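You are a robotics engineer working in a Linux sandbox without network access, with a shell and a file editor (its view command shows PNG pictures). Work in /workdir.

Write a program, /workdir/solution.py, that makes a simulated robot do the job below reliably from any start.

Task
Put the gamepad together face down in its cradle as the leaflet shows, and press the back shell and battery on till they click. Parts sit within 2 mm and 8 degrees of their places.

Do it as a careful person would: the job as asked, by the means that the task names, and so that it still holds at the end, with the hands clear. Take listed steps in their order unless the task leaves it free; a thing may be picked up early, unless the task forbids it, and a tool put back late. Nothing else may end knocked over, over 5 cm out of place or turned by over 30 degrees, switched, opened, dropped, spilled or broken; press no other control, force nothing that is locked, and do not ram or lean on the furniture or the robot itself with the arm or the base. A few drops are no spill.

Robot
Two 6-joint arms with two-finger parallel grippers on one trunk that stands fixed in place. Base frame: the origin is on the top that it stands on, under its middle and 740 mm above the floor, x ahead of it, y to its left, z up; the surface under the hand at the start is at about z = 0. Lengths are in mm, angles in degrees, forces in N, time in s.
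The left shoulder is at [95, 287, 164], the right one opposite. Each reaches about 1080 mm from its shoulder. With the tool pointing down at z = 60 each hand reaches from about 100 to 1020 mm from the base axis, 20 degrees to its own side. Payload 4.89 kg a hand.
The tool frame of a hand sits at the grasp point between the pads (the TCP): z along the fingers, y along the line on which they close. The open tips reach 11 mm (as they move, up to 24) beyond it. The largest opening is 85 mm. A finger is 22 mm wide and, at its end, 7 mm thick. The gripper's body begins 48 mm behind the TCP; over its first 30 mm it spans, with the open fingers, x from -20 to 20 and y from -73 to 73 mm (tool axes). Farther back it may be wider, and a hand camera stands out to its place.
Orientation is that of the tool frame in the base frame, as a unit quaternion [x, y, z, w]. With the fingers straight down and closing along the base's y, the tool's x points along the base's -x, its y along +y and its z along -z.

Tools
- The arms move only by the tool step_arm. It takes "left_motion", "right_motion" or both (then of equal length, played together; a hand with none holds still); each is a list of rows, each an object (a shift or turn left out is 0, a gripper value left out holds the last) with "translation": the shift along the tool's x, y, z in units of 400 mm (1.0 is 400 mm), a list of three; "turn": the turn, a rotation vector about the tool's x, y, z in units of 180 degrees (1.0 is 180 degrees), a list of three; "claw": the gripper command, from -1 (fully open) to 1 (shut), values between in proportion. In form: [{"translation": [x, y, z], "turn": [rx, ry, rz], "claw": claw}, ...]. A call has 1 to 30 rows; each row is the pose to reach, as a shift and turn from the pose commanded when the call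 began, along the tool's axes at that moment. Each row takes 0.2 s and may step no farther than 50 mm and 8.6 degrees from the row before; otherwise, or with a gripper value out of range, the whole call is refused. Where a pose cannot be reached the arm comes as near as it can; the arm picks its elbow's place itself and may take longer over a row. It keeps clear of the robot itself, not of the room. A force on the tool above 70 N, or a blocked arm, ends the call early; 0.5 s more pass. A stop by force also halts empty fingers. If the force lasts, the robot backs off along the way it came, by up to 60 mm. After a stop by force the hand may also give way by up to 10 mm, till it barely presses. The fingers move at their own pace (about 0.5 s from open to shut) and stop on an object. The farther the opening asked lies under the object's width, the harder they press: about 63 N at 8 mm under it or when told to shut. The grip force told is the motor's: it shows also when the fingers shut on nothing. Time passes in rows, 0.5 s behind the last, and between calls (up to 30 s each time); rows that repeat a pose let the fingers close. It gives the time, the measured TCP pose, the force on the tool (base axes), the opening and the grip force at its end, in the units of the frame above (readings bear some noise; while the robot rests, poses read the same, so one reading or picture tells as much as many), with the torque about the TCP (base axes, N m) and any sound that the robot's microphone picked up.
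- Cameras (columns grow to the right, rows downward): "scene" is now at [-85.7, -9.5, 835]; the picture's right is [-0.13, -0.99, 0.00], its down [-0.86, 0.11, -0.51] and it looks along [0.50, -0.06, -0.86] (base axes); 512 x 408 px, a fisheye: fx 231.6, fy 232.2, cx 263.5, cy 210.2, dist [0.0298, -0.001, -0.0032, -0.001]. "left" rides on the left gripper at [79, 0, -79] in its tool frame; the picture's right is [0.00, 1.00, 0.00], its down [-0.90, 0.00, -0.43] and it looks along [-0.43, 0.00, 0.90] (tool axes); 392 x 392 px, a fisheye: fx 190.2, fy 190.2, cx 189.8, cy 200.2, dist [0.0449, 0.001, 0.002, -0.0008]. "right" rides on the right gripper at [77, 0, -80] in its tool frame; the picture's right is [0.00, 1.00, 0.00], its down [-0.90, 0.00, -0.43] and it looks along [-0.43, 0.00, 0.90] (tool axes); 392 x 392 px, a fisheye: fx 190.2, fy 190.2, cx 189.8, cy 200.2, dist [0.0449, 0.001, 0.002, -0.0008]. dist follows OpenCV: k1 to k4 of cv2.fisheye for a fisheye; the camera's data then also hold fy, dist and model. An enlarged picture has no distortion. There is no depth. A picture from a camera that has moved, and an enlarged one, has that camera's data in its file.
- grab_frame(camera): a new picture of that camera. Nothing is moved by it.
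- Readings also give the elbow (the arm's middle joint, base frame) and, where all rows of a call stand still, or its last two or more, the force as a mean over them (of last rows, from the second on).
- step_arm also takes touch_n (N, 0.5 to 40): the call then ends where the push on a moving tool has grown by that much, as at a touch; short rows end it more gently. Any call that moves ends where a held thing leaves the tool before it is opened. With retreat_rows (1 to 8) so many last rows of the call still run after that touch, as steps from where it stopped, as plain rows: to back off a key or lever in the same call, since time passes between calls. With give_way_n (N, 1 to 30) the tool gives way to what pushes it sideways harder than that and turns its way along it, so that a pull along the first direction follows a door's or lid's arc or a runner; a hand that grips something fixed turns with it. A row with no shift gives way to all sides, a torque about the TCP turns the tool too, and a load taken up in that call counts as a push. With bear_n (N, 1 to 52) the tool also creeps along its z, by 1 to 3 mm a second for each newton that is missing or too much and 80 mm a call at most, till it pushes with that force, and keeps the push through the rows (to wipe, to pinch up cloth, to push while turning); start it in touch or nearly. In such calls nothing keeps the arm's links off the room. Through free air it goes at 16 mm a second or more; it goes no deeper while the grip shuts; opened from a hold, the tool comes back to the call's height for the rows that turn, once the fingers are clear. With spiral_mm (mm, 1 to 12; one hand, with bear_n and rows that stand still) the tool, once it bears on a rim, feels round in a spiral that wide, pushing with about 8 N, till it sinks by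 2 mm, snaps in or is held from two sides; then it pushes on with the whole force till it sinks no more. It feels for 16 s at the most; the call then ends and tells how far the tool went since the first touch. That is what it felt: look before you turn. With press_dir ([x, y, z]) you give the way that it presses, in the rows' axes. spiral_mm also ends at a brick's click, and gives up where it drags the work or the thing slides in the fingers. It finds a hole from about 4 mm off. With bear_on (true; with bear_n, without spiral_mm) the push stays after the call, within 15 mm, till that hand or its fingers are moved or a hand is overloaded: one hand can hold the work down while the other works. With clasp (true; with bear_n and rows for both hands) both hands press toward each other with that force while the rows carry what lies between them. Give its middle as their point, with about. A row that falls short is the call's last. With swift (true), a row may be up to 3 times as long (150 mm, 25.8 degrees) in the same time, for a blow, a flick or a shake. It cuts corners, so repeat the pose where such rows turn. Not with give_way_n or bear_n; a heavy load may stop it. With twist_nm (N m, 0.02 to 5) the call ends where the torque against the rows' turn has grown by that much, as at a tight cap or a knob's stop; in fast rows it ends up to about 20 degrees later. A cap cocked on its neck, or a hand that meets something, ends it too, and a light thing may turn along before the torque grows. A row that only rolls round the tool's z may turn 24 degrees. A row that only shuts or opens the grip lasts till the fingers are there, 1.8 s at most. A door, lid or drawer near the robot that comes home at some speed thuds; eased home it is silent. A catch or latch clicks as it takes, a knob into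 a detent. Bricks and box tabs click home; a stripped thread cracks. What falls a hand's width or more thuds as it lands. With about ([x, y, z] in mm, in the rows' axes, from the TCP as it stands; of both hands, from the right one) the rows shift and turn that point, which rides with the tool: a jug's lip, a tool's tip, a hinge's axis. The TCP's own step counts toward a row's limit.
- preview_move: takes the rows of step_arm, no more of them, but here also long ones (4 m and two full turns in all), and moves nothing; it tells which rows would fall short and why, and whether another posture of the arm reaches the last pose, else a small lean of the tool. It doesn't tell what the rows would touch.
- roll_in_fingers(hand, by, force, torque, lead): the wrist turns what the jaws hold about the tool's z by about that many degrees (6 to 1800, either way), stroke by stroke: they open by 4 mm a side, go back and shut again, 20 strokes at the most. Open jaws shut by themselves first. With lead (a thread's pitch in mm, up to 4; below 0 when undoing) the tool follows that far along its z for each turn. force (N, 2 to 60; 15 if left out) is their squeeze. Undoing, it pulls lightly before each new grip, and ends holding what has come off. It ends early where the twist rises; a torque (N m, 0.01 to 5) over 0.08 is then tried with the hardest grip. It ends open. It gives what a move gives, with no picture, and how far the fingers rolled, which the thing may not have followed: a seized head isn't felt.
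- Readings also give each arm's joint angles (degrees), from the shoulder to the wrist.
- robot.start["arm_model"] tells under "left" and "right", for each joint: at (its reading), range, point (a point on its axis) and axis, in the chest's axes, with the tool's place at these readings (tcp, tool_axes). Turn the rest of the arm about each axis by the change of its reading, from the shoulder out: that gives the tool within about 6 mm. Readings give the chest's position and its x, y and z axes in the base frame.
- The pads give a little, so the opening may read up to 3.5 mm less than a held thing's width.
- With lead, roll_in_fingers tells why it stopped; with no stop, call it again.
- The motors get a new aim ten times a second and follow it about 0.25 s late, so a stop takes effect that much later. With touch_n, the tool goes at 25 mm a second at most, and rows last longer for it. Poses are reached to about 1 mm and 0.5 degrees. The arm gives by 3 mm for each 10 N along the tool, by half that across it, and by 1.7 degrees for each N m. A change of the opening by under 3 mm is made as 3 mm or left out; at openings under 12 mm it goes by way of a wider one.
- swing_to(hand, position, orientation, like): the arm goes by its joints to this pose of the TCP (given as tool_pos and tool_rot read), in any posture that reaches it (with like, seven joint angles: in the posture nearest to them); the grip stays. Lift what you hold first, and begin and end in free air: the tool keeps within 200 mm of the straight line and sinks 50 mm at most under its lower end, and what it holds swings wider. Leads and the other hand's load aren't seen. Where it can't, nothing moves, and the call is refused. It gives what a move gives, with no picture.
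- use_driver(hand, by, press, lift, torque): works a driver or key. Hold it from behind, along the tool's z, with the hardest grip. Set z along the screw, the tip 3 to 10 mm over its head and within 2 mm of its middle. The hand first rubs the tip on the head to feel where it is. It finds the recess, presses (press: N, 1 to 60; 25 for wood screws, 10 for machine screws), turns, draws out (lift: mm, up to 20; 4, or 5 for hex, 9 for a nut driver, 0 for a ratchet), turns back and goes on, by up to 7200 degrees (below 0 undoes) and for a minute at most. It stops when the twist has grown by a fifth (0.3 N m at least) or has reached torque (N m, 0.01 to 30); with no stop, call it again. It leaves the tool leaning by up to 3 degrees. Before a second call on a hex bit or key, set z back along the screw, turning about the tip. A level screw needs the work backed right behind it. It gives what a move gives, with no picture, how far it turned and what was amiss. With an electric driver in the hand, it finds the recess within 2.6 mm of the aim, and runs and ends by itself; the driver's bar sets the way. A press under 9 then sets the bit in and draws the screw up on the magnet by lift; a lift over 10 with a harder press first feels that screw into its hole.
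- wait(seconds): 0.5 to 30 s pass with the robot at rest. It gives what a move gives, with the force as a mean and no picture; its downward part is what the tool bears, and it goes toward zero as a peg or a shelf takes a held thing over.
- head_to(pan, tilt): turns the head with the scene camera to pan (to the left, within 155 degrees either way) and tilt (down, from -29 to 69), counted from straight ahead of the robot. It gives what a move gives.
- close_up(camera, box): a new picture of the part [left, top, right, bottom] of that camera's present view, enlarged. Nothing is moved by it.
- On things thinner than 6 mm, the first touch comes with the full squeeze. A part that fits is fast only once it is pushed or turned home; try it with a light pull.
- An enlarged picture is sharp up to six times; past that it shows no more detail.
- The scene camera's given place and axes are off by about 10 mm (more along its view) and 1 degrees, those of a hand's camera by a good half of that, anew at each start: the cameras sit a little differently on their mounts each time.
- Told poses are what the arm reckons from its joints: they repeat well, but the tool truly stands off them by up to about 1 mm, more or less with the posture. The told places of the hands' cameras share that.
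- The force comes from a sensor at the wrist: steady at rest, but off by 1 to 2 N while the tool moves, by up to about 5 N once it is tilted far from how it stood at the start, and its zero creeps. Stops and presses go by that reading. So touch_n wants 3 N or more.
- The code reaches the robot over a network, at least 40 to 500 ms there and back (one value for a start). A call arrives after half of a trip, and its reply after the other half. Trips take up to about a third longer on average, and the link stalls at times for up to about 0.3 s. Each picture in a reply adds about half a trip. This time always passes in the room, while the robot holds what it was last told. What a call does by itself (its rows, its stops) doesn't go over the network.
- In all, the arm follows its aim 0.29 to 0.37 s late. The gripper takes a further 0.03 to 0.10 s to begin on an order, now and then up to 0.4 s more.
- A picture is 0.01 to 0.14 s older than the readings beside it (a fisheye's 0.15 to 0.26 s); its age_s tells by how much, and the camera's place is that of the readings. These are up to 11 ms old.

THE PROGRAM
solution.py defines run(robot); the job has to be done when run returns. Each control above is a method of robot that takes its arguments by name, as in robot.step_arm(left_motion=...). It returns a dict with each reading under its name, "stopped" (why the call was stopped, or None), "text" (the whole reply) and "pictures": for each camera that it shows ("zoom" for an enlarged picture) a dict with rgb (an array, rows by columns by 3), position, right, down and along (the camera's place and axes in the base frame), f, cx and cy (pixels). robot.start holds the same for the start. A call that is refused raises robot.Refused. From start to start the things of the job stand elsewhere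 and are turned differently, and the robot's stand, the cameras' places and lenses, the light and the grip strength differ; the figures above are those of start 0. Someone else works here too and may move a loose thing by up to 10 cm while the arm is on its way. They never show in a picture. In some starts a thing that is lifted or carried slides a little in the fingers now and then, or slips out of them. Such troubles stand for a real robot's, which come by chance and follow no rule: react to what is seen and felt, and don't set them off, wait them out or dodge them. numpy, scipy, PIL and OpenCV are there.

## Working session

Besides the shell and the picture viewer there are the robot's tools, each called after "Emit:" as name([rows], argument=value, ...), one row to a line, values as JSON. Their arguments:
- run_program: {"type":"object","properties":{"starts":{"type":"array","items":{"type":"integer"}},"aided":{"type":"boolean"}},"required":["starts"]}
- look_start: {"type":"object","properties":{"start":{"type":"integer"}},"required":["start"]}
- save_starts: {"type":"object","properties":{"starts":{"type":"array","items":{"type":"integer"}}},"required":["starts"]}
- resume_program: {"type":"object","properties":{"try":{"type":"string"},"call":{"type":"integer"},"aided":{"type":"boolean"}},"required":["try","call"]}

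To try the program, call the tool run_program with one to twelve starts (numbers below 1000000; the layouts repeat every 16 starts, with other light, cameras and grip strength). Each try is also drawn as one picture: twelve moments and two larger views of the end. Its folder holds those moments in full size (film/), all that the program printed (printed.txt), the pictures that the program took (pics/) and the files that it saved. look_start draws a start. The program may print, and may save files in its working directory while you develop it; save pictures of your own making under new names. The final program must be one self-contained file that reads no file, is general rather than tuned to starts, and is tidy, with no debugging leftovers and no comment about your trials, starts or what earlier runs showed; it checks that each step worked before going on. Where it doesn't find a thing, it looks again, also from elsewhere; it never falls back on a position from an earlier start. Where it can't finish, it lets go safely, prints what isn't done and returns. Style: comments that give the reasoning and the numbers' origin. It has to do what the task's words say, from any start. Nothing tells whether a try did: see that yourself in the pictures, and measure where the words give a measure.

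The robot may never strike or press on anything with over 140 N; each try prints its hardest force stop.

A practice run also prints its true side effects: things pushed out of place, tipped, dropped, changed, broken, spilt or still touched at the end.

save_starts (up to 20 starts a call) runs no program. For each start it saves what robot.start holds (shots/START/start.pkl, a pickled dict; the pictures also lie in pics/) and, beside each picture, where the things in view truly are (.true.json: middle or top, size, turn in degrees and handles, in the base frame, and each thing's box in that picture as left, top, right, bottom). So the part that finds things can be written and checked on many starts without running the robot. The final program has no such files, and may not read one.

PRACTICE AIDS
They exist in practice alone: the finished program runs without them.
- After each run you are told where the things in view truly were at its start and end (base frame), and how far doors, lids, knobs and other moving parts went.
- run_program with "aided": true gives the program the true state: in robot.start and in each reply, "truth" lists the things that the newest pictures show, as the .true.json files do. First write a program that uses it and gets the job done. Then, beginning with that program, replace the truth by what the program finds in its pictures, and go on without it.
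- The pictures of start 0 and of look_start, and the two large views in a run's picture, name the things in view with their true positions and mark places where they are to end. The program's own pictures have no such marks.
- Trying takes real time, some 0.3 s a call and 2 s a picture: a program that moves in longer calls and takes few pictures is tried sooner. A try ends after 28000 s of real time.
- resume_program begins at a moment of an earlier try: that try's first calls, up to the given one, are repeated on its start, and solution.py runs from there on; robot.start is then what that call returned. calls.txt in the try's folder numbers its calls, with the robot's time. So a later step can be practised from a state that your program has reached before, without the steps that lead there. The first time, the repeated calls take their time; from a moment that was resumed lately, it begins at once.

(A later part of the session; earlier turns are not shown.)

```bash
cd /workdir && cat src/a_geometry.py src/aa_debug.py src/b_parts.py
```

```text
import copy
import functools
import itertools
import re

import cv2
import numpy as np
from scipy.optimize import least_squares
from scipy.spatial.transform import Rotation

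# ---------------------------------------------------------------------------
# Geometry. Lengths are in mm, angles in degrees, poses are 4x4 matrices.
# ---------------------------------------------------------------------------

X, Y, Z = np.eye(3)


def unit(v):
    v = np.asarray(v, float)
    return v / (np.linalg.norm(v, axis=-1, keepdims=True) + 1e-12)


def rot(axis, degrees=None):
    """Rotation about an axis, or by a rotation vector in degrees."""
    vector = np.asarray(axis, float) if degrees is None else unit(axis) * degrees
    return cv2.Rodrigues(np.radians(vector))[0]


def rotvec(R):
    return np.degrees(Rotation.from_matrix(R).as_rotvec())


def pose(p=(0, 0, 0), R=None):
    T = np.eye(4)
    T[:3, 3] = p
    if R is not None:
        T[:3, :3] = R
    return T


def inv(T):
    return pose(-T[:3, :3].T @ T[:3, 3], T[:3, :3].T)


def apply(T, points):
    return np.asarray(points, float) @ T[:3, :3].T + T[:3, 3]


def shifted(T, by):
    return pose(T[:3, 3] + by, T[:3, :3])


def flat(x, y, z, yaw=0.0):
    return pose((x, y, z), rot(Z, yaw))


def heading(v):
    return np.degrees(np.arctan2(v[1], v[0]))


def bearing(azimuth, tilt):
    """The direction that is tilted so far from straight up, toward that azimuth."""
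    return rot(Z, azimuth) @ rot(Y, tilt) @ Z


def angle_between(a, b):
    return np.degrees(np.arccos(np.clip(unit(a) @ unit(b), -1, 1)))


def distance(A, B):
    return np.linalg.norm(A[:3, 3] - B[:3, 3])


def turn_between(A, B):
    return np.linalg.norm(rotvec(A[:3, :3] @ B[:3, :3].T))


def tilt_of(T):
    return angle_between(T[:3, 2], Z)


def wrap(degrees, period=360.0):
    return (degrees + period / 2) % period - period / 2


def turn_onto(a, b):
    """The least rotation that takes direction a to direction b."""
    axis = np.cross(a, b)
    if np.linalg.norm(axis) < 1e-9:
        axis = np.cross(a, X if abs(unit(a)[0]) < 0.9 else Y)
    return rot(axis, angle_between(a, b))


def levelled(T):
    return pose(T[:3, 3], turn_onto(T[:3, 2], Z) @ T[:3, :3])


def arc(cx, cy, r, start, end):
    a = np.radians(np.linspace(start, end, max(2, int(abs(end - start) / 10) + 1)))
    return np.stack([cx + r * np.cos(a), cy + r * np.sin(a)], 1)


def circle(cx, cy, r):
    return arc(cx, cy, r, 0, 360)[:-1]


def rectangle(x0, x1, y0, y1, r=0.0):
    if not r:
        return np.array([[x1, y1], [x0, y1], [x0, y0], [x1, y0]], float)
    return np.vstack([arc(x1 - r, y1 - r, r, 0, 90), arc(x0 + r, y1 - r, r, 90, 180),
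                      arc(x0 + r, y0 + r, r, 180, 270), arc(x1 - r, y0 + r, r, 270, 360)])


def cross(cx, cy, length, width):
    a, b = length / 2, width / 2
    arm = np.array([[a, -b], [a, b], [b, b]])
    return np.vstack([arm @ rot(Z, 90 * k)[:2, :2].T for k in range(4)]) + [cx, cy]


def mirrored(half):
    """The whole outline from its half at y > 0, both running counter-clockwise."""
    return np.vstack([half, half[::-1] * [1, -1]])


class Solid:
    """A part's shape as a stack of prisms (outline, z0, z1, holes), with points along its edges.

    Each edge point has a tangent and the normals of the two faces that meet there. From these
    and a voxel copy of the shape follows which of the points a camera sees.
    """

    def __init__(self, prisms, spacing=1.0, voxel=0.25, fillet=0.0):
        self.prisms = [(np.asarray(p[0], float), p[1], p[2], p[3] if len(p) > 3 else []) for p in prisms]
        self.corners = np.vstack([np.c_[outline, np.full(len(outline), z)]
                                  for outline, z0, z1, _ in self.prisms for z in (z0, z1)])
        self.low, self.high = self.corners.min(0), self.corners.max(0)
        self.middle = (self.low + self.high) / 2
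        self.radius = np.linalg.norm(self.corners - self.middle, axis=1).max()
        self.voxel, self.fillet = voxel, fillet
        self._fill_voxels()
        edges = []
        for outline, z0, z1, holes in self.prisms:
            for contour in [outline] + [np.asarray(h, float)[::-1] for h in holes]:
                edges += self._edges_of(contour, z0, z1, spacing)
        self.group = np.concatenate([np.full(len(e[0]), k) for k, e in enumerate(edges)])
        self.points, self.tangents, self.face_a, self.face_b, self.smooth = map(np.concatenate, zip(*edges))
        self.outside = self.points + 1.6 * voxel * unit(self.face_a + self.face_b)
        # Where two prisms meet flush or in a hollow corner, there is no edge to be seen.
        aside = 1.3 * voxel * (self.face_a - self.face_b) * ~self.smooth[:, None]
        exposed = ~(self.contains(self.outside) | self.contains(self.points + aside)
                    & aside.any(1) | self.contains(self.points - aside) & aside.any(1))
        for name in ('group', 'points', 'tangents', 'face_a', 'face_b', 'smooth', 'outside'):
            setattr(self, name, getattr(self, name)[exposed])

    def _fill_voxels(self):
        self.origin = self.low - 2 * self.voxel
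        size = np.ceil((self.high - self.origin) / self.voxel).astype(int) + 3
        self.filled = np.zeros(size, bool)
        heights = self.origin[2] + self.voxel * np.arange(size[2])
        for outline, z0, z1, holes in self.prisms:
            layer = np.zeros(size[:2], np.uint8)
            for value, contour in [(1, outline)] + [(0, h) for h in holes]:
                cells = (np.asarray(contour) - self.origin[:2]) / self.voxel
                cv2.fillPoly(layer, [np.round(cells[:, ::-1] * 16).astype(np.int32)], value, shift=4)
            self.filled[:, :, (heights >= z0) & (heights <= z1)] |= layer[:, :, None] > 0

    @staticmethod
    def _edges_of(contour, z0, z1, spacing):
        sides = np.roll(contour, -1, 0) - contour
        lengths = np.linalg.norm(sides, axis=1)
        contour, sides, lengths = (a[lengths > 1e-6] for a in (contour, sides, lengths))
        tangents = np.c_[unit(sides), np.zeros(len(sides))]
        normals = np.cross(tangents, Z)
        ends = np.cumsum(lengths)
        count = max(8, int(ends[-1] / spacing))
        along = (np.arange(count) + 0.5) * ends[-1] / count
        k = np.searchsorted(ends, along)
        xy = contour[k] + sides[k] * (1 - (ends[k] - along) / lengths[k])[:, None]
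        edges = [(np.c_[xy, np.full(count, z)], tangents[k], normals[k], np.tile(up * Z, (count, 1)),
                  np.zeros(count, bool)) for z, up in ((z1, 1), (z0, -1))]
        # Upright edges: corners, and on round walls the lines that can become the outline.
        rungs = max(1, int((z1 - z0) / spacing))
        heights = z0 + (np.arange(rungs) + 0.5) * (z1 - z0) / rungs
        before = np.roll(normals, 1, 0)
        k = np.repeat(np.arange(len(contour)), rungs)
        smooth = (normals * before).sum(1) > np.cos(np.radians(35))
        edges.append((np.c_[contour[k], np.tile(heights, len(contour))], np.tile(Z, (len(k), 1)),
                      normals[k], before[k], smooth[k]))
        return edges

    def contains(self, points):
        cells = np.round((points - self.origin) / self.voxel).astype(np.int32)
        np.clip(cells, 0, np.array(self.filled.shape) - 1, out=cells)
        return self.filled[cells[..., 0], cells[..., 1], cells[..., 2]]

    def hides(self, points, eye):
        """Whether this solid lies between each point and the eye (both in its own frame)."""
        rays = unit(eye - points)
        with np.errstate(divide='ignore', invalid='ignore'):
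            a, b = (self.low - points) / rays, (self.high - points) / rays
        near = np.maximum(np.nanmax(np.minimum(a, b), axis=1), 0)
        far = np.nanmin(np.maximum(a, b), axis=1)
        through = np.nonzero(far > near)[0]
        hidden = np.zeros(len(points), bool)
        if len(through):
            steps = near[through, None] + np.linspace(0, 1, 32) * (far - near)[through, None]
            hidden[through] = self.contains(points[through, None] + steps[..., None] * rays[through, None]).any(1)
        return hidden

    def seen_from(self, eye):
        """Indices of the edge points seen from the eye, and which of them lie on an outline."""
        rays = eye - self.points
        front_a, front_b = (rays * self.face_a).sum(1) > 0, (rays * self.face_b).sum(1) > 0
        outline = front_a != front_b
        k = np.nonzero(outline | (front_a & ~self.smooth))[0]
        k = k[~self.hides(self.outside[k], eye)]
        return k, outline[k]

    def rounded(self, k, outline, eye):
        """Where these edge points appear from the eye, given that the edges are rounded."""
        if not self.fillet:
            return self.points[k]
        corner = self.face_a[k] + self.face_b[k]
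        grazed = unit(np.cross(self.tangents[k], eye - self.points[k]))
        grazed *= np.sign((grazed * corner).sum(1, keepdims=True))
        shift = np.where(outline[:, None], grazed, unit(corner)) - corner
        return self.points[k] + self.fillet * shift * ~self.smooth[k, None]


import traceback as _tb, time as _time, pickle as _pickle, hashlib as _hashlib
_T0 = _time.time()
def note(*a):
    with open('log.txt', 'a') as f: print('[%4d]' % (_time.time() - _T0), *a, file=f)
def shown(T): return '%s y%.1f t%.1f' % (np.round(T[:3, 3], 2).tolist(), heading(T[:3, 0]), tilt_of(T))
def _names():
    g = globals()
    names = {id(v): k for k, v in g.items() if isinstance(v, (type, Solid, Kind)) and getattr(v, '__module__', None) == Solid.__module__}
    names.update({id(v.solid): k + '.solid' for k, v in g.items() if isinstance(v, Kind)})
    names.update({id(v): 'BUTTONS[%r]' % k for k, v in BUTTONS.items()})
    names.update({id(v): 'Bench.' + k for k, v in vars(Bench).items() if isinstance(v, Solid)})
    return names
class _Keeper(_pickle.Pickler):
    def persistent_id(self, o):
        if id(o) in self.names: return ('name', self.names[id(o)])
        if isinstance(o, Rig): return ('name', 'None')
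        if isinstance(o, Overhead): return ('over', o.source, o.low, len(o.rgb))
        if isinstance(o, Picture): return ('pic', _hashlib.md5(o.rgb.tobytes()).hexdigest(), o.camera, o.f, o.centre, o.dist, o.tool, o.opening, o.white)
        if isinstance(o, dict) and 'rgb' in o: return ('name', 'None')
_KEPT = [0]
def keep(tag, *things):
    _KEPT[0] += 1
    with open('k%03d_%s.pkl' % (_KEPT[0], tag), 'wb') as f:
        k = _Keeper(f); k.names = _names(); k.dump(things)
    print('       kept', _KEPT[0], tag) if False else None


def tip_depth(opening):
    """How far the finger tips reach beyond the TCP: they swing on links 57 mm long."""
    return np.sqrt(57.15 ** 2 - (opening / 2 - 5.3) ** 2) - 32.3


def finger_boxes(opening):
    """Boxes (low and high corner in tool axes) round the two pads, their backings, links and knuckles."""
    tip, half = tip_depth(opening), opening / 2
    boxes = []
    for low, high in (((-11, half, tip - 38), (11, half + 7.5, tip)),
                      ((-7.5, half + 7.5, tip - 38), (7.5, half + 14.5, tip - 6)),
                      ((-19, min(half + 2, 12), -60), (19, half + 35, tip - 36)),
                      ((-20, 0, -90), (20, 64.5 + opening / 10, -46))):
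        boxes += [(np.array(low), np.array(high)),
                  (np.array([low[0], -high[1], low[2]]), np.array([high[0], -low[1], high[2]]))]
    return boxes


# The gripper's body, the box on its back and the camera's housing.
BODY_BOXES = [(np.array(low), np.array(high)) for low, high in (
    ((-42, -45, -200), (42, 45, -76)), ((-64, -24, -128), (-40, 24, -76)), ((68, -20, -118), (107, 20, -76)))]


ROUND_OF_FOUR = np.array([(12.5, 0), (-12.5, 0), (0, 12.5), (0, -12.5)])    # the coloured buttons, and a pad's domes


def shell_outline(grow=0.0):
    """Both shells' outline: x runs toward the shoulder keys, y to the left as it lies in the cradle."""
    return mirrored(np.vstack([arc(25, 62, 14 + grow, 0, 90), arc(-3, 62, 14 + grow, 90, 110),
                               arc(-15, 52, 24 + grow, 78, 248), arc(-26.9, 20.6, 9.9 - grow, 68, 0)]))


def face_shell():
    holes = [circle(6 + dx, 48 + dy, 6) for dx, dy in ROUND_OF_FOUR]
    home = [circle(18, 0, 6), rectangle(-5.6, -0.4, 3.7, 14.3), rectangle(-5.6, -0.4, -14.3, -3.7)]
    plus = [cross(6, -48, 24.6, 8.6)]
    wall = np.vstack([[[39, 54.5]], shell_outline(), [[39, -54.5], [37, -54.5]], shell_outline(-2)[::-1], [[37, 54.5]]])
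    prisms = [(shell_outline(), 0, 2.5, holes + home + plus), (wall, 2.5, 10.2), (rectangle(37, 39, -25, 25), 2.5, 10.2),
              (circle(6, 48, 21), 2.5, 5.4, holes), (rectangle(-12, 28, -19, 19), 2.5, 5.4, home),
              (circle(6, -48, 17), 2.5, 5.4, plus),
              (rectangle(35.2, 36.7, -5, 5), 2.5, 14), (rectangle(-14.7, -13.2, -5, 5), 2.5, 14)]
    for s in (1, -1):
        prisms += [(circle(-26.3, 52.8 * s, 9.2), 2.5, 8, [circle(-26.3, 52.8 * s, 8)]),
                   (circle(18, 15 * s, 3.5), 5, 15), (circle(18, 15 * s, 1.7), 15, 20),
                   (rectangle(29, 30.6, 40 * s - 10, 40 * s + 10), 2.5, 8),
                   (rectangle(7, 17, 73 * s - 0.75, 73 * s + 0.75), 2.5, 14)]
        prisms += [(circle(6 + dx, 48 * s + dy, 1.6), 2.5, 14.5) for dx in (14.2, -14.2) for dy in (14.2, -14.2)]
    return Solid(prisms, 1.5, 0.4)


def cradle():
    pocket = shell_outline(0.5)
    pocket = pocket[(pocket[:, 1] > 28)]
    cheek = np.vstack([[[39.5, 58], [48, 58]], arc(40, 78, 8, 0, 90), arc(-40, 78, 8, 90, 180), [[-48, 28]], pocket[::-1]])
    return Solid([(rectangle(-51.8, 51.8, -89.8, 89.8), 0, 7.6), (rectangle(-48, 48, -86, 86, 8), 7.6, 13, [shell_outline(-4)]),
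                  (cheek, 13, 19), ((cheek * [1, -1])[::-1], 13, 19)], 1.5, 0.5)


def back_shell():
    return Solid([(shell_outline(), 0, 14), (rectangle(-7, 31, -31, 31, 1.5), 14, 18, [rectangle(-4.5, 28.5, -28.5, 28.5)])],
                 1.5, 0.4)


def circuit_board():
    return Solid([(rectangle(-20, 20, -66, 66, 6), 0, 1.6, [circle(10, 15, 2.25), circle(10, -15, 2.25)]),
                  (rectangle(-2.5, 10.5, -45, -27), 1.6, 4), (rectangle(-13.5, -2.5, -5.5, 5.5), 1.6, 2.8),
                  (rectangle(-17.5, -12.5, 45.5, 54.5), 1.6, 5), (rectangle(-17.5, -12.5, -54.5, -45.5), 1.6, 5)], 1.0, 0.3)


def contact_pad():
    quarter = np.vstack([arc(0, 0, 21, -37, 37), arc(14.2, 14.2, 2.75, -30, -240)])
    outline = np.vstack([quarter @ rot(Z, 90 * k)[:2, :2].T for k in range(4)])
    # Of the four domes, only the black pills on top have clear edges.
    return Solid([(outline, 0, 2.9)] + [(circle(x, y, 2.7), 4.2, 4.7) for x, y in ROUND_OF_FOUR], 0.8, 0.25)


def battery():
    return Solid([(rectangle(-16, 16, -28, 28, 2), 0, 14)], 1.0, 0.4, fillet=2.2)


def button():
    return Solid([(circle(0, 0, 4.7), 0, 0.9), (circle(0, 0, 5.8), 0.9, 8), (circle(0, 0, 7.03), 8, 13)], 0.8)


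def motor():
    return Solid([(circle(0, 0, 6.4), 0, 1), (circle(0, 0, 7.53), 1, 13), (circle(0, 0, 6.02), 13, 18)], 0.8)


def cross_key():
    return Solid([(cross(0, 0, 22.6, 6.6), 0, 0.6), (cross(0, 0, 24, 7.9), 0.6, 8), (circle(0, 0, 14.5), 8, 11.5),
                  (circle(0, 0, 2.5), 12.6, 12.9)], 0.8)


def menu_strip():
    return Solid([(rectangle(-2, 2, 4.1, 13.9), 0, 7.9), (rectangle(-2, 2, -13.9, -4.1), 0, 7.9),
                  (rectangle(-6, 6, -15.95, 15.95), 7.9, 12)], 0.8, fillet=0.5)


def shoulder_key():
    return Solid([(rectangle(-5.75, -0.65, -17.9, 17.9), 0, 9.9), (rectangle(-0.65, 5.75, -14, 14), 0, 9.9)], 0.8, fillet=0.8)


class Pinch:
    """Two opposite faces to grip: the frame's y runs between them, and they span x and z in that frame.

    offsets: how far beside the pads' middle they may be held.
    stub: whether they are so low that the finger tips have to stand on the part beside them.
    """

    def __init__(self, width, x, z, frame=np.eye(4), offsets=(0, -2.5, 2.5, -5, 5, -7.5, 7.5), cost=0.0, stub=False):
        self.width, self.frame, self.offsets, self.cost, self.stub = width, frame, offsets, cost, stub
        self.patch = np.array([[a, 0, b] for a in np.linspace(*x, 9) for b in np.linspace(*z, 9)])


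class Kind:
    """What a part looks like, how it can lie, how it can be gripped and how it goes in.

    colours: ranges of hue, saturation and value (against the table's white).
    spins: in how many turns about its z it is the same; flips: whether it is the same upside down.
    rolls: the turns about its y in which it rests.
    depths: how far the finger tips may reach past the top of the faces that they grip.
    entry: how far over its seat it first meets its hole, pins or walls.
    drop: how far over its seat it may be let go, with those already guiding it.
    squeeze: how far under its width the fingers are told to close.
    top: the point at which it is pressed; proud: how far over its seat it may rest until it has clicked.
    stand: the height of the bars or the post on which it is laid out.
    berth: how much more room the fingers keep while they hold it.
    """

    def __init__(self, name, solid, colours, spins, rolls, pinches, depths, entry, drop, squeeze=3.0, flips=False,
                 top=None, proud=0.0, stand=0.0, berth=0.0):
        self.name, self.solid, self.colours, self.spins, self.rolls = name, solid, colours, spins, rolls
        self.pinches, self.depths, self.entry, self.drop, self.squeeze = pinches, depths, entry, drop, squeeze
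        self.top, self.proud = (0, 0, solid.high[2]) if top is None else top, proud
        self.stand, self.berth, self.small = stand, berth, solid.radius < 25
        self.symmetries = [flat(0, 0, 0, 360 * k / spins) for k in range(spins)]
        if flips:
            self.symmetries.append(pose((0, 0, solid.high[2]), rot(X, 180)))

    def attitudes(self, roll, leaning=False):
        """Rotations in which it may lie with that roll: on a flat top, or leaning on something."""
        yaws = np.arange(0, 360 if roll % 180 else 360 / self.spins, 12 if self.small else 5)
        leans = [rot(bearing(azimuth, 90), 20 if self.small else 9) for azimuth in range(0, 360, 60)]
        return [lean @ rot(Z, yaw) @ rot(Y, roll) for lean in (leans if leaning else [np.eye(3)]) for yaw in yaws]

    def nearest(self, T, like):
        """Of the poses that look the same as T, the one that is turned most like the given one."""
        if self.spins == ROUND:
            return pose(T[:3, 3], turn_onto(like[:3, 2], T[:3, 2]) @ like[:3, :3])
        return max((T @ S for S in self.symmetries), key=lambda U: np.trace(U[:3, :3].T @ like[:3, :3]))

    def upright(self, T):
        """Of the poses that look the same as T, the least tilted; a round part gets a level y."""
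        if self.spins == ROUND:
            return pose(T[:3, 3], rot(Z, heading(T[:3, 2]) if tilt_of(T) > 5 else 0) @ rot(Y, tilt_of(T) * (tilt_of(T) > 5)))
        return min((T @ S for S in self.symmetries[:1] + self.symmetries[self.spins:]), key=tilt_of)


ROUND = 24
ACROSS = flat(0, 0, 0, 90)
PALE, GREEN, BRASS = (0, 360, 0, 0.2, 0.55, 9), (105, 165, 0.1, 1, 0.05, 9), (30, 62, 0.45, 1, 0.12, 9)
GREYS = [(0, 360, 0, 0.11, 0, 0.75), (180, 340, 0, 0.3, 0, 0.85)]    # bluish against the warm white, and never green
BOARD_TOP, CRADLE_FLOOR = 10.0, 8.0
BOARD = Solid([(rectangle(-130, 130, -300, 300), 0, BOARD_TOP)], 10.0, 2.0)
# The grey bars, posts and frame that are fixed on the kit board for parts to lie on.
STANDS = Solid([(rectangle(55, 95, y - half, y + half), BOARD_TOP, 16) for y, half in ((137, 3), (205, 7), (273, 3))]
               + [(rectangle(-44, 4, y - 3, y + 3), BOARD_TOP, 20) for y in (-242, -158)]
               + [(circle(-92, y, 12), BOARD_TOP, 19) for y in (-200, -135)]
               + [(rectangle(-18, -2, 180, 220), BOARD_TOP, 15)], 5.0, 1.0)
CRADLE = cradle()
BUTTON = button()
BUTTONS = {colour: Kind(colour + ' button', BUTTON, [ranges], ROUND, (0, 80, 180),
                        [Pinch(14, (0, 0), (8, 13)), Pinch(11.6, (0, 0), (0.9, 7.5), cost=3.0)],
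                        depths=(3, 4, 5.5, 7), entry=8.0, drop=8.0)
           for colour, ranges in (('green', (112, 136, 0.5, 1, 0.15, 9)), ('white', PALE), ('orange', (12, 35, 0.45, 1, 0.2, 9)),
                                  ('blue', (205, 240, 0.4, 1, 0.12, 9)), ('pink', (300, 355, 0.12, 0.65, 0.2, 9)))}
STRIP = Kind('menu strip', menu_strip(), GREYS, 2, (0, 62, 180),
             [Pinch(32, (-5.5, 5.5), (8.2, 11.8)), Pinch(12, (-10, 10), (8.2, 11.8), ACROSS, (0,), 2.0),
              Pinch(27.8, (-1.5, 1.5), (0.5, 7.5), cost=3.0)],
             depths=(3, 4, 6, 9), entry=7.9, drop=6.5)
CROSS = Kind('cross key', cross_key(), GREYS, 4, (0, 70, 174),
             [Pinch(29, (0, 0), (8, 11.5), flat(0, 0, 0, turn), (0, -3, 3, -6, 6), abs(turn) / 60) for turn in range(-30, 46, 15)]
             + [Pinch(24, (-3.5, 3.5), (0.6, 7.5), cost=3.0)],
             depths=(3, 4, 6), entry=8.0, drop=6.5)
MOTOR = Kind('motor', motor(), [BRASS, (0, 360, 0, 0.2, 0, 9)], ROUND, (0, 90, 180),
             [Pinch(15, (0, 0), (1, 13))], depths=(3.5, 5, 7, 9), entry=5.5, drop=3.0)
KEY = Kind('shoulder key', shoulder_key(), [(348, 12, 0.35, 1, 0.12, 9)], 1, (0, 90, 270),
           [Pinch(36, (-5.3, -1.1), (0.4, 9.6)), Pinch(11.5, (-10, 10), (0.4, 9.6), ACROSS, (0,), 1.0),
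            Pinch(10, (-5, 5), (-10, 10), pose((0, 0, 5), rot(X, 90)), (0,), 3.0),
            Pinch(28, (-0.2, 5.3), (0.4, 9.6), cost=1.0)],
           depths=(3, 4, 6), entry=7.7, drop=4.0, flips=True)
# A squeezed rubber pad jumps when a finger knocks against something, hence its berth.
PAD = Kind('contact pad', contact_pad(), [(0, 360, 0, 0.2, 0.3, 9)], 4, (0,),
           [Pinch(42, (0, 0), (0, 2.9), flat(0, 0, 0, turn), (0, -3, 3, -6, 6, -8.5, 8.5), abs(turn) / 30) for turn in range(-20, 21, 10)],
           depths=(2.5, 3.3, 4), entry=4.1, drop=7.2, squeeze=3.5, stand=9.0, berth=1.5)
# The tips' round edges ride over a board that lies flat, so it is then taken by a plug or its chip.
CIRCUIT = Kind('circuit board', circuit_board(), [(255, 295, 0.35, 1, 0.15, 9)], 1, (0,),
               [Pinch(40, (-3, 3), (0, 1.6), flat(0, y, 0, 90), (0,), abs(y) / 30) for y in (0, -18, 18)]
               + [Pinch(5, (-4.5, 4.5), (1.6, 5), flat(-15, y, 0, 90), (0, -7.5, 7.5), 3.0, stub=True) for y in (50, -50)]
               + [Pinch(13, (-9, 9), (1.6, 4), flat(4, -36, 0, 90), (-3.5, 3.5), 4.0, stub=True)],
               depths=(2.5, 3.5, 4.5), entry=5.0, drop=2.5, top=(6, 0, 1.6), stand=10.0)
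FACE = Kind('face shell', face_shell(), [PALE], 1, (0,), [Pinch(56, (-3, 3), (0, 10), flat(11, 0, 0, 90), (0,))],
            depths=(5.5, 7), entry=6.0, drop=1.0, squeeze=5.0, top=(0, 0, 5.4), stand=6.0)
BACK = Kind('back shell', back_shell(), [PALE], 1, (0,), [Pinch(56, (-3, 3), (0, 14), flat(11, 0, 0, 90), (0,))],
            depths=(7, 10), entry=6.0, drop=4.0, squeeze=5.0, top=(12, 0, 14), proud=2.0)
BATTERY = Kind('battery', battery(), GREYS, 2, (0, 90),
               [Pinch(32, (-5, 5), (1, 13), ACROSS, (0, -7, 7)), Pinch(56, (-5, 5), (1, 13), offsets=(0,), cost=2.0)],
               depths=(5, 7), entry=4.5, drop=2.5, squeeze=5.0, proud=2.0)
```

```bash
cd /workdir && cat src/c_vision.py
```

```text
# ---------------------------------------------------------------------------
# Pictures, and fitting a shape's edges to them
# ---------------------------------------------------------------------------

class Picture:
    """A picture with its camera's pose (x right, y down, z along the view)."""

    def __init__(self, data, camera):
        self.rgb = np.ascontiguousarray(data['rgb'])
        self.camera = camera
        self.f = np.array([data['f'], data.get('fy', data['f'])], float)
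        self.centre = np.array([data['cx'], data['cy']], float)
        self.dist = np.asarray(data['dist'], float) if data.get('model') == 'fisheye' else None
        self.tool, self.opening = None, None
        self.white = np.full(3, 200.0)
        self._smooth, self._edge_maps, self._hsv = None, {}, None

    @property
    def eye(self):
        return self.camera[:3, 3]

    @property
    def smooth(self):
        if self._smooth is None:
            # The square root lifts dark edges, as on the black parts, without much lifting the grain.
            self._smooth = cv2.GaussianBlur(20 * np.sqrt(self.rgb.astype(np.float32) + 12), (0, 0), 0.8)
        return self._smooth

    def coloured(self, colours):
        """Which pixels lie in one of these ranges of hue, saturation and value."""
        if self._hsv is None:
            balanced = cv2.GaussianBlur(self.rgb, (0, 0), 0.7) / self.white
            self._hsv = np.moveaxis(cv2.cvtColor(balanced.astype(np.float32), cv2.COLOR_RGB2HSV), -1, 0)
        h, s, v = self._hsv
        mask = np.zeros(h.shape, bool)
        for h0, h1, s0, s1, v0, v1 in colours:
            # In the dark, grain alone gives some saturation.
            mask |= ((h - h0) % 360 <= ((h1 - h0) % 360 or 360)) & (s >= s0) & (s * v <= s1 * v + 0.015) & (v >= v0) & (v <= v1)
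        return mask

    def silhouette(self, solid, T):
        mask = np.zeros(self.rgb.shape[:2], np.uint8)
        for outline, z0, z1, _ in solid.prisms:
            for z in np.linspace(z0, z1, int(z1 - z0) + 2):
                pixels = self.project(apply(T, np.c_[outline, np.full(len(outline), z)]))
                cv2.fillPoly(mask, [np.round(np.clip(pixels, -2000, 2000) * 8).astype(np.int32)], 1, shift=3)
        return mask

    def edge_maps(self, shrink):
        """Edge strength for eight directions, in the picture shrunk by that factor, spread by a pixel or two."""
        if shrink not in self._edge_maps:
            small = cv2.resize(self.smooth, None, fx=1 / shrink, fy=1 / shrink, interpolation=cv2.INTER_AREA)
            dx, dy = (cv2.Sobel(small, cv2.CV_32F, *order, scale=0.25) for order in ((1, 0), (0, 1)))
            xx, yy, xy = (dx * dx).sum(2), (dy * dy).sum(2), (dx * dy).sum(2)
            step, normal = np.sqrt(xx + yy), 0.5 * np.arctan2(2 * xy, xx - yy)
            across = np.stack([np.cos(normal), np.sin(normal)], -1)
            grid = np.stack(np.meshgrid(np.arange(step.shape[1]), np.arange(step.shape[0])), -1)
            ridge = (step >= sample(step, grid + across)) & (step >= sample(step, grid - across))
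            strength = ridge * np.maximum(step - EDGE_FLOOR / 2, 0) / (step + 3 * EDGE_FLOOR)
            maps = [cv2.dilate((strength * np.cos(normal - k * np.pi / 8) ** 8).astype(np.float32), np.ones((3, 3)))
                    for k in range(8)]
            self._edge_maps[shrink] = np.array([np.pad(cv2.GaussianBlur(m, (0, 0), 0.8), 1) for m in maps])
        return self._edge_maps[shrink]

    def project(self, points):
        d = (np.asarray(points, float) - self.eye) @ self.camera[:3, :3]
        if self.dist is None:
            return self.centre + self.f * d[..., :2] / np.maximum(d[..., 2:], 1e-3)
        r = np.linalg.norm(d[..., :2], axis=-1, keepdims=True) + 1e-9
        theta = np.arctan2(r, d[..., 2:])
        bent = theta * np.polyval(np.r_[self.dist[::-1], 1], theta ** 2)
        return self.centre + self.f * d[..., :2] * bent / r

    def px_per_mm(self, point):
        return self.f[0] / max((point - self.eye) @ self.camera[:3, 2], 1.0)

    def inside(self, pixels, margin=2.0):
        height, width = self.rgb.shape[:2]
        return ((pixels >= margin) & (pixels <= np.array([width, height]) - 1 - margin)).all(-1)

    def behind_hand(self, points):
        """Whether the hand that carries the camera hides these points."""
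        if self.tool is None:
            return np.zeros(np.shape(points)[:-1], bool)
        to_tool = inv(self.tool)
        eye = apply(to_tool, self.eye)
        rays = apply(to_tool, points) - eye
        rays[rays == 0] = 1e-9
        hidden = np.zeros(rays.shape[:-1], bool)
        for low, high in finger_boxes(self.opening):
            a, b = (low - 0.6 - eye) / rays, (high + 0.6 - eye) / rays
            enter, leave = np.minimum(a, b).max(-1), np.maximum(a, b).min(-1)
            hidden |= (enter < leave) & (enter < 1) & (leave > 0)
        return hidden


def sample(image, pixels):
    pixels = np.asarray(pixels, np.float32)
    return cv2.remap(image, pixels[..., 0], pixels[..., 1], cv2.INTER_LINEAR, borderMode=cv2.BORDER_REPLICATE)


class Edges:
    """The edge points of a solid that one picture shows, and the picture's edges next to them."""

    def __init__(self, picture, solid, T, others=(), keep=None):
        self.picture = picture
        eye = apply(inv(T), picture.eye)
        k, outline = solid.seen_from(eye)
        world = apply(T, solid.points[k])
        shown = picture.inside(picture.project(world), 3) & ~picture.behind_hand(apply(T, solid.outside[k]))
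        # What the solid merely rests on does not hide its lower edge.
        raised = apply(T, solid.outside[k] + 1.2 * unit(eye - solid.outside[k]))
        for other, place in others:
            shown &= ~other.hides(apply(inv(place), raised), apply(inv(place), picture.eye))
        if keep is not None:
            shown &= keep[k]
        self.index, self.outline = k[shown], outline[shown]
        self.points, self.tangents = solid.rounded(self.index, self.outline, eye), solid.tangents[self.index]
        self.scale = picture.px_per_mm(apply(T, solid.middle))

    def __len__(self):
        return len(self.points)

    def in_picture(self, T):
        """The points' pixels, and the edges' unit tangents and normals there."""
        pixels = self.picture.project(apply(T, self.points))
        along = unit(self.picture.project(apply(T, self.points + 0.3 * self.tangents)) - pixels)
        return pixels, along, along[:, ::-1] * [1, -1]

    def match(self, T, reach):
        """Finds for each point the picture's edge within reach (mm): strong and near ones win."""
        pixels, along, self.normals = self.in_picture(T)
        span = max(reach * self.scale, 2.0)
        offsets = np.arange(-np.ceil(span) - 2, np.ceil(span) + 3)
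        line = pixels[:, None] + offsets[None, :, None] * self.normals[:, None]
        a, b, c = (sample(self.picture.smooth, line + s * along[:, None]) for s in (-1.5, 0, 1.5))
        profile = (a + b + c) / 3
        step = np.linalg.norm(profile[:, 2:] - profile[:, :-2], axis=2)
        # An edge that crosses ours, like a line of the mat, also changes along it.
        crossing = np.linalg.norm(c - a, axis=2)[:, 1:-1] / 1.5
        left, mid, right = step[:, :-2], step[:, 1:-1], step[:, 2:]
        peak = (mid >= left) & (mid > right) & (mid > 1.5 * crossing[:, 1:-1]) & (mid > EDGE_FLOOR)
        strength = mid / (mid + 4 * EDGE_FLOOR)
        best = (peak * strength * np.exp(-(offsets[2:-2] / span) ** 2)).argmax(1)
        row = np.arange(len(best))
        left, mid, right = left[row, best], mid[row, best], right[row, best]
        fine = np.clip(0.5 * (left - right) / np.minimum(left - 2 * mid + right, -1e-6), -0.5, 0.5)
        self.found = pixels + (offsets[2:-2][best] + fine)[:, None] * self.normals
        self.weights = (peak * strength)[row, best] * np.where(self.outline, 1.0, 0.5)

    def misses(self, T):
        """How far (mm) each point lies off the edge that was found for it."""
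        return ((self.picture.project(apply(T, self.points)) - self.found) * self.normals).sum(1) / self.scale


EDGE_FLOOR = 5.0          # colour step over two pixels that stands clear of the cameras' grain
COLOUR_WEIGHT = 0.4       # how much the right colour counts beside the right edges
FREE = np.eye(6)          # ways a pose may change in a fit: shifts, then turns, in base axes
LEVEL, LYING = FREE[:, [0, 1, 2, 5]], FREE[:, [0, 1, 5]]


def doubt(shifts, turns, R=np.eye(3)):
    """Ways for a fit, each as long as the pose is likely to be off along or about the axes R."""
    ways = np.zeros((6, 6))
    ways[:3, :3], ways[3:, 3:] = R * shifts, R * turns
    return ways


def nudged(T, pivot, change):
    R = rot(change[3:])
    return pose(pivot + change[:3] + R @ (T[:3, 3] - pivot), R @ T[:3, :3])


def robust_step(residuals, jacobian, weights, reach, hold=0.02, so_far=0.0):
    """A Gauss-Newton step that ignores points far off the rest (Cauchy weights), and is held back toward zero."""
    step = np.zeros(jacobian.shape[1])
    for _ in range(4):
        w = weights / (1 + ((residuals + jacobian @ step) / (0.3 * reach)) ** 2)
        weighted = jacobian.T * w
        step = -np.linalg.solve(weighted @ jacobian + hold * np.eye(len(step)), weighted @ residuals + hold * so_far)
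    return step


class Fit:
    """A fitted pose. share: how much of its edges the pictures show; support: the same, weighted by their strength."""

    def __init__(self, T, support, share=0.0):
        self.T, self.support, self.share = T, support, share


def fit_pose(pictures, solid, T, ways=FREE, reaches=(2.5, 1.5, 1.0, 0.6, 0.4), others=(), likely=False):
    """Moves the solid from pose T until its edges lie on the pictures' edges.

    With likely, each way's length tells how far T is likely to be off in that way.
    """
    seen_at, so_far = None, np.zeros(ways.shape[1])
    for reach in reaches:
        if seen_at is None or np.abs(apply(T, solid.corners) - apply(seen_at, solid.corners)).max() > 0.7:
            views = [v for v in (Edges(p, solid, T, others) for p in pictures) if len(v) >= 5]
            seen_at = T
        if not views:
            return Fit(T, 0.0)
        if not ways.shape[1]:
            break
        for view in views:
            view.match(T, reach)
        pivot = apply(T, solid.middle)
        here, *moved = (np.concatenate([v.misses(nudged(T, pivot, 0.01 * way)) for v in views])
                        for way in [np.zeros(6)] + list(ways.T))
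        jacobian = (np.array(moved) - here).T / 0.01
        weights = np.concatenate([v.weights for v in views])
        # Neighbouring points err together: all of them tell as much as one measurement to 0.03 mm.
        step = robust_step(here, jacobian, weights, reach, *((weights.sum() * 0.03 ** 2 + 1e-6, so_far) if likely else ()))
        so_far = so_far + step
        T = nudged(T, pivot, ways @ step)
    for view in views:
        view.match(T, 0.5)
    close = np.concatenate([np.exp(-(v.misses(T) / max(0.3, 1.0 / v.scale)) ** 2) for v in views])
    weights = np.concatenate([v.weights for v in views])
    total = sum(np.where(v.outline, 1.0, 0.5).sum() for v in views)
    return Fit(T, weights @ close / total, np.mean(close * (weights > 0)))


def refit(pictures, solid, T, ways, others=()):
    """Fits a pose that is likely near T. The narrow search keeps faint edges from being drawn to strong neighbours."""
    return max((fit_pose(pictures, solid, T, ways, reaches, others, likely=True)
                for reaches in ((1.0, 0.7, 0.5, 0.4), (2.5, 1.5, 1.0, 0.6, 0.4))), key=lambda fit: fit.support)


def grid_of(reach, step, heights=(0.0,)):
    """Shifts on a level grid within a circle, at each of the heights."""
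    line = np.arange(-np.floor(reach / step), np.floor(reach / step) + 1) * step
    return np.array([[x, y, z] for z in heights for x in line for y in line if np.hypot(x, y) <= reach + 1e-6])


def search_pose(pictures, solid, guesses, shifts, blur, others=(), colours=()):
    """Tries each guess at each shift, letting edges lie about blur (mm) off. Gives the poses, best first."""
    tints = [np.pad(picture.coloured(colours), 1) if colours else None for picture in pictures]
    found = []
    for T in guesses:
        score, total = np.zeros(len(shifts)), 1e-6
        for picture, tint in zip(pictures, tints):
            edges = Edges(picture, solid, T, others)
            if len(edges) < 5:
                continue
            stride = len(edges) // 70 + 1
            normals = edges.in_picture(T)[2][::stride]
            direction = np.round(np.arctan2(normals[:, 1], normals[:, 0]) * 8 / np.pi).astype(int) % 8
            shrink = max(1.0, round(blur * edges.scale) / 2)
            maps = picture.edge_maps(shrink)
            pixels = picture.project(apply(T, edges.points[::stride]) + shifts[:, None])
            cells = np.clip((pixels + 0.5) / shrink + 1, 0, np.array(maps.shape[:0:-1]) - 1).astype(int)
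            weights = np.where(edges.outline[::stride], 1.0, 0.5) * stride
            score += maps[direction, cells[..., 1], cells[..., 0]] @ weights
            total += weights.sum()
            if colours:
                # The mat's lines are edges too, so the colour just inside the part's edges counts as well.
                k = edges.index[::2 * stride]
                inner = solid.points[k] - 1.5 * unit(solid.face_a[k] + solid.face_b[k])
                pixels = picture.project(apply(T, inner) + shifts[:, None])
                cells = np.clip(pixels + 1.5, 0, np.array(tint.shape[::-1]) - 1).astype(int)
                score += COLOUR_WEIGHT * weights.sum() * tint[cells[..., 1], cells[..., 0]].mean(1)
        found.append(Fit(shifted(T, shifts[score.argmax()]), score.max() / total))
    return sorted(found, key=lambda fit: -fit.support)


def from_above(picture, low, high, z, cell):
    """The picture laid onto the level z, with rows along x and columns along y, and where it shows that level."""
    x, y = np.meshgrid(np.arange(low[0], high[0], cell), np.arange(low[1], high[1], cell), indexing='ij')
    points = np.stack([x, y, np.broadcast_to(z, x.shape)], -1)
    pixels = picture.project(points)
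    ahead = (points - picture.eye) @ picture.camera[:3, 2] > 0
    return sample(picture.rgb, pixels), picture.inside(pixels) & ahead & ~picture.behind_hand(points)


class Overhead(Picture):
    """A picture redrawn as from straight above, a pixel to the millimetre on the kit board's level."""

    def __init__(self, picture, centre, half, board):
        self.source, self.low = picture, np.round(centre[:2]) - half
        image, self.shown = from_above(picture, self.low, self.low + 2 * half, BOARD_TOP, 1.0)
        eye = picture.eye
        super().__init__({'rgb': image, 'f': eye[2] - BOARD_TOP, 'cx': eye[1] - self.low[1], 'cy': eye[0] - self.low[0]},
                         pose(eye, np.stack([Y, X, -Z], 1)))
        self.white = picture.white
        # The ground is the green board, the green mat or the pale table.
        on_board = cv2.erode(self.silhouette(BOARD, board), np.ones((5, 5))) > 0
        self.foreign = self.solid_patches(~self.coloured([GREEN]) & (on_board | ~self.coloured([PALE])))
        # A part of the ground's own colour still stands out by its shading.
        ground = Picture({'rgb': cv2.medianBlur(image, 45), 'f': 1, 'cx': 0, 'cy': 0}, self.camera)
        self.odd = self.foreign | self.solid_patches(np.linalg.norm(self.smooth - ground.smooth, axis=2) > 28)

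    def cells(self, points):
        """The rows and columns at which these points show."""
        cells = np.clip(self.project(points) + 0.5, 0, len(self.rgb) - 1).astype(int)
        return cells[:, 1], cells[:, 0]

    def solid_patches(self, mask):
        """The mask without what is as thin as the mat's lines."""
        return cv2.morphologyEx((mask & self.shown).astype(np.uint8), cv2.MORPH_OPEN, np.ones((3, 3))) > 0

    def without(self, mask, things):
        for solid, T in things:
            mask = mask & (cv2.dilate(self.silhouette(solid, T), np.ones((5, 5))) == 0)
        return mask

    def stands_alone(self, kind, T):
        """A merit for a part of this kind at T: it has bare ground round it, and a motor shows its brass weight."""
        away = cv2.distanceTransform(1 - self.silhouette(kind.solid, T), cv2.DIST_L2, 3)
        band = (away > 2) & (away < 6) & self.shown
        brass = (kind is MOTOR) * (self.coloured([BRASS]) & (away == 0)).sum() / max((away == 0).sum(), 1)
        return min(2 * brass, 0.25) - 0.5 * (self.foreign & band).sum() / max(band.sum(), 1)

    def spots(self, kind, known):
        """The middles of patches that stand out and have this kind's colour, apart from the known things."""
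        mask = self.solid_patches(self.without(self.coloured(kind.colours) & self.odd, known))
        size = int(0.9 * np.sqrt(np.prod((kind.solid.high - kind.solid.low)[:2]))) | 1
        share = cv2.GaussianBlur(mask.astype(np.float32), (0, 0), size / 3.5)
        peaks = np.argwhere((share == cv2.dilate(share, np.ones((size, size)))) & (share > 0.2))
        return self.low + np.array(spread(peaks, size)).reshape(-1, 2)


def spread(items, apart, place=lambda item: item):
    """The items in their order, without those that lie near an earlier one."""
    kept = []
    for item in items:
        if all(np.linalg.norm(place(item) - place(other)) > apart for other in kept):
            kept.append(item)
    return kept


def fit_camera(pictures, solid, T, correction, reaches=(2.0, 1.5, 1.0, 0.6, 0.4, 0.3)):
    """Finds how a hand camera truly sits on its mount, and with it the pose of a solid that lies at a known height."""
    def changed(step):
        mount = correction @ pose(step[:3], rot(step[3:6]))
        for picture in pictures:
            picture.camera = picture.told @ mount
        return mount, nudged(T, T[:3, 3], LYING @ step[6:])

    def misses(step):
        place = changed(step)[1]
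        return np.concatenate([view.misses(place) for view in views])

    for reach in reaches:
        changed(np.zeros(9))
        views = [Edges(picture, solid, T) for picture in pictures]
        for view in views:
            view.match(T, reach)
        here = misses(np.zeros(9))
        jacobian = np.array([misses(0.01 * way) - here for way in np.eye(9)]).T / 0.01
        correction, T = changed(robust_step(here, jacobian, np.concatenate([v.weights for v in views]), reach))
    return correction, T


def colour_match(pictures, kind, T):
    """How much of the part's silhouette has its colour, and how much of a band round it."""
    shares = []
    for picture in pictures:
        silhouette, coloured = picture.silhouette(kind.solid, T), picture.coloured(kind.colours)
        mm = picture.px_per_mm(apply(T, kind.solid.middle))
        away = cv2.distanceTransform(1 - silhouette, cv2.DIST_L2, 3)
        band = (away > 0.5 * mm + 1) & (away < 3 * mm + 1)
        if silhouette.any() and band.any():
            shares.append([coloured[silhouette > 0].mean(), coloured[band].mean()])
    return np.mean(shares, 0) if shares else np.zeros(2)


def shows_pills(pictures, T):
    """Whether a contact pad lies right way up: its outline is the same either way, but its black pills are on top."""
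    spots = apply(T, np.c_[np.vstack([ROUND_OF_FOUR, 0.3 * ROUND_OF_FOUR]), np.repeat([4.5, 2.9], 4)])
    shades = np.array([sample(picture.rgb, picture.project(spots)[None]).mean(2)[0] for picture in pictures])
    return np.median(shades[:, :4] / (shades[:, 4:] + 1)) < 0.75


def brass_on_top(pictures, T):
    """How much more brass shows at a motor's top, where its weight is, than at its foot."""
    ends = apply(T, [np.c_[circle(0, 0, 3)[::6], np.full(6, z)] for z in (16, 2)])
    shares = [sample(picture.coloured([BRASS]).astype(np.float32), picture.project(ends)).mean(1) for picture in pictures]
    return np.mean(shares, 0) @ [1, -1]


def judged(pictures, kind, fit):
    fit.inside, around = colour_match(pictures, kind, fit.T)
    fit.score = fit.support + COLOUR_WEIGHT * (fit.inside - around + (kind is MOTOR and brass_on_top(pictures, fit.T)))
    return fit


def lying_at(solid, R, spot, level):
    """The pose with that rotation whose middle is over the spot and whose lowest corner is on that level."""
    middle = R @ solid.middle
    return pose((spot[0] - middle[0], spot[1] - middle[1], level - (solid.corners @ R[2]).min()), R)


def recognise(pictures, kind, spot, reach, levels, others=(), leaning=False):
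    """The best pose for a part of this kind that lies near the spot on one of these levels."""
    solid, blur = kind.solid, 1.7 if kind.small else 3.0
    reaches = (2.0, 1.4, 1.0, 0.6, 0.4) if kind.small else (4.0, 3.0, 2.0, 1.4, 1.0, 0.6, 0.4)

    def fitted(T, ways=FREE):
        return judged(pictures, kind, fit_pose(pictures, solid, T, ways, reaches, others))

    fits = []
    for roll in kind.rolls:
        # What shows of the part is worked out on the highest level, where the ground hides nothing.
        guesses = [lying_at(solid, R, spot, max(levels)) for R in kind.attitudes(roll, leaning)]
        shifts = grid_of(reach, blur, np.array(levels) - max(levels))
        fits += [fitted(rough.T) for rough in search_pose(pictures, solid, guesses, shifts, blur, colours=kind.colours)[:3]]
    best = max(fits, key=lambda fit: fit.score)
    # A part that has fallen onto others may lean farther than any of the guesses.
    for _ in range(3 * (leaning and best.share < 0.55)):
        guesses = [nudged(best.T, apply(best.T, solid.middle), np.r_[0, 0, 0, lean * bearing(azimuth, 90)])
                   for lean in (7, 15) for azimuth in range(0, 360, 45)]
        shifts = grid_of(2 * blur, blur, blur * np.arange(-2, 4))
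        fits = [fitted(rough.T) for rough in search_pose(pictures, solid, guesses, shifts, blur, colours=kind.colours)[:3]]
        before, best = best, max([best] + fits, key=lambda fit: fit.score)
        if best.score < before.score + 0.02:
            break
    if kind.spins == ROUND or kind is CIRCUIT:
        # These have much the same outline end for end.
        flipped = best.T @ (flat(0, 0, 0, 180) if kind is CIRCUIT else pose(2 * solid.middle, rot(X, 180)))
        rough = search_pose(pictures, solid, [flipped], grid_of(3, 1, (-1.5, 0, 1.5)), 1.0)[0]
        best = max(best, fitted(rough.T), key=lambda fit: fit.score)
    if tilt_of(best.T) < 8:
        # A slight tilt is more often the fit's than the part's.
        level = fitted(nudged(best.T, apply(best.T, solid.middle), np.r_[0, 0, 0, rotvec(turn_onto(best.T[:3, 2], Z))]), LEVEL)
        if level.support > 0.8 * best.support:
            return level
    return best
```

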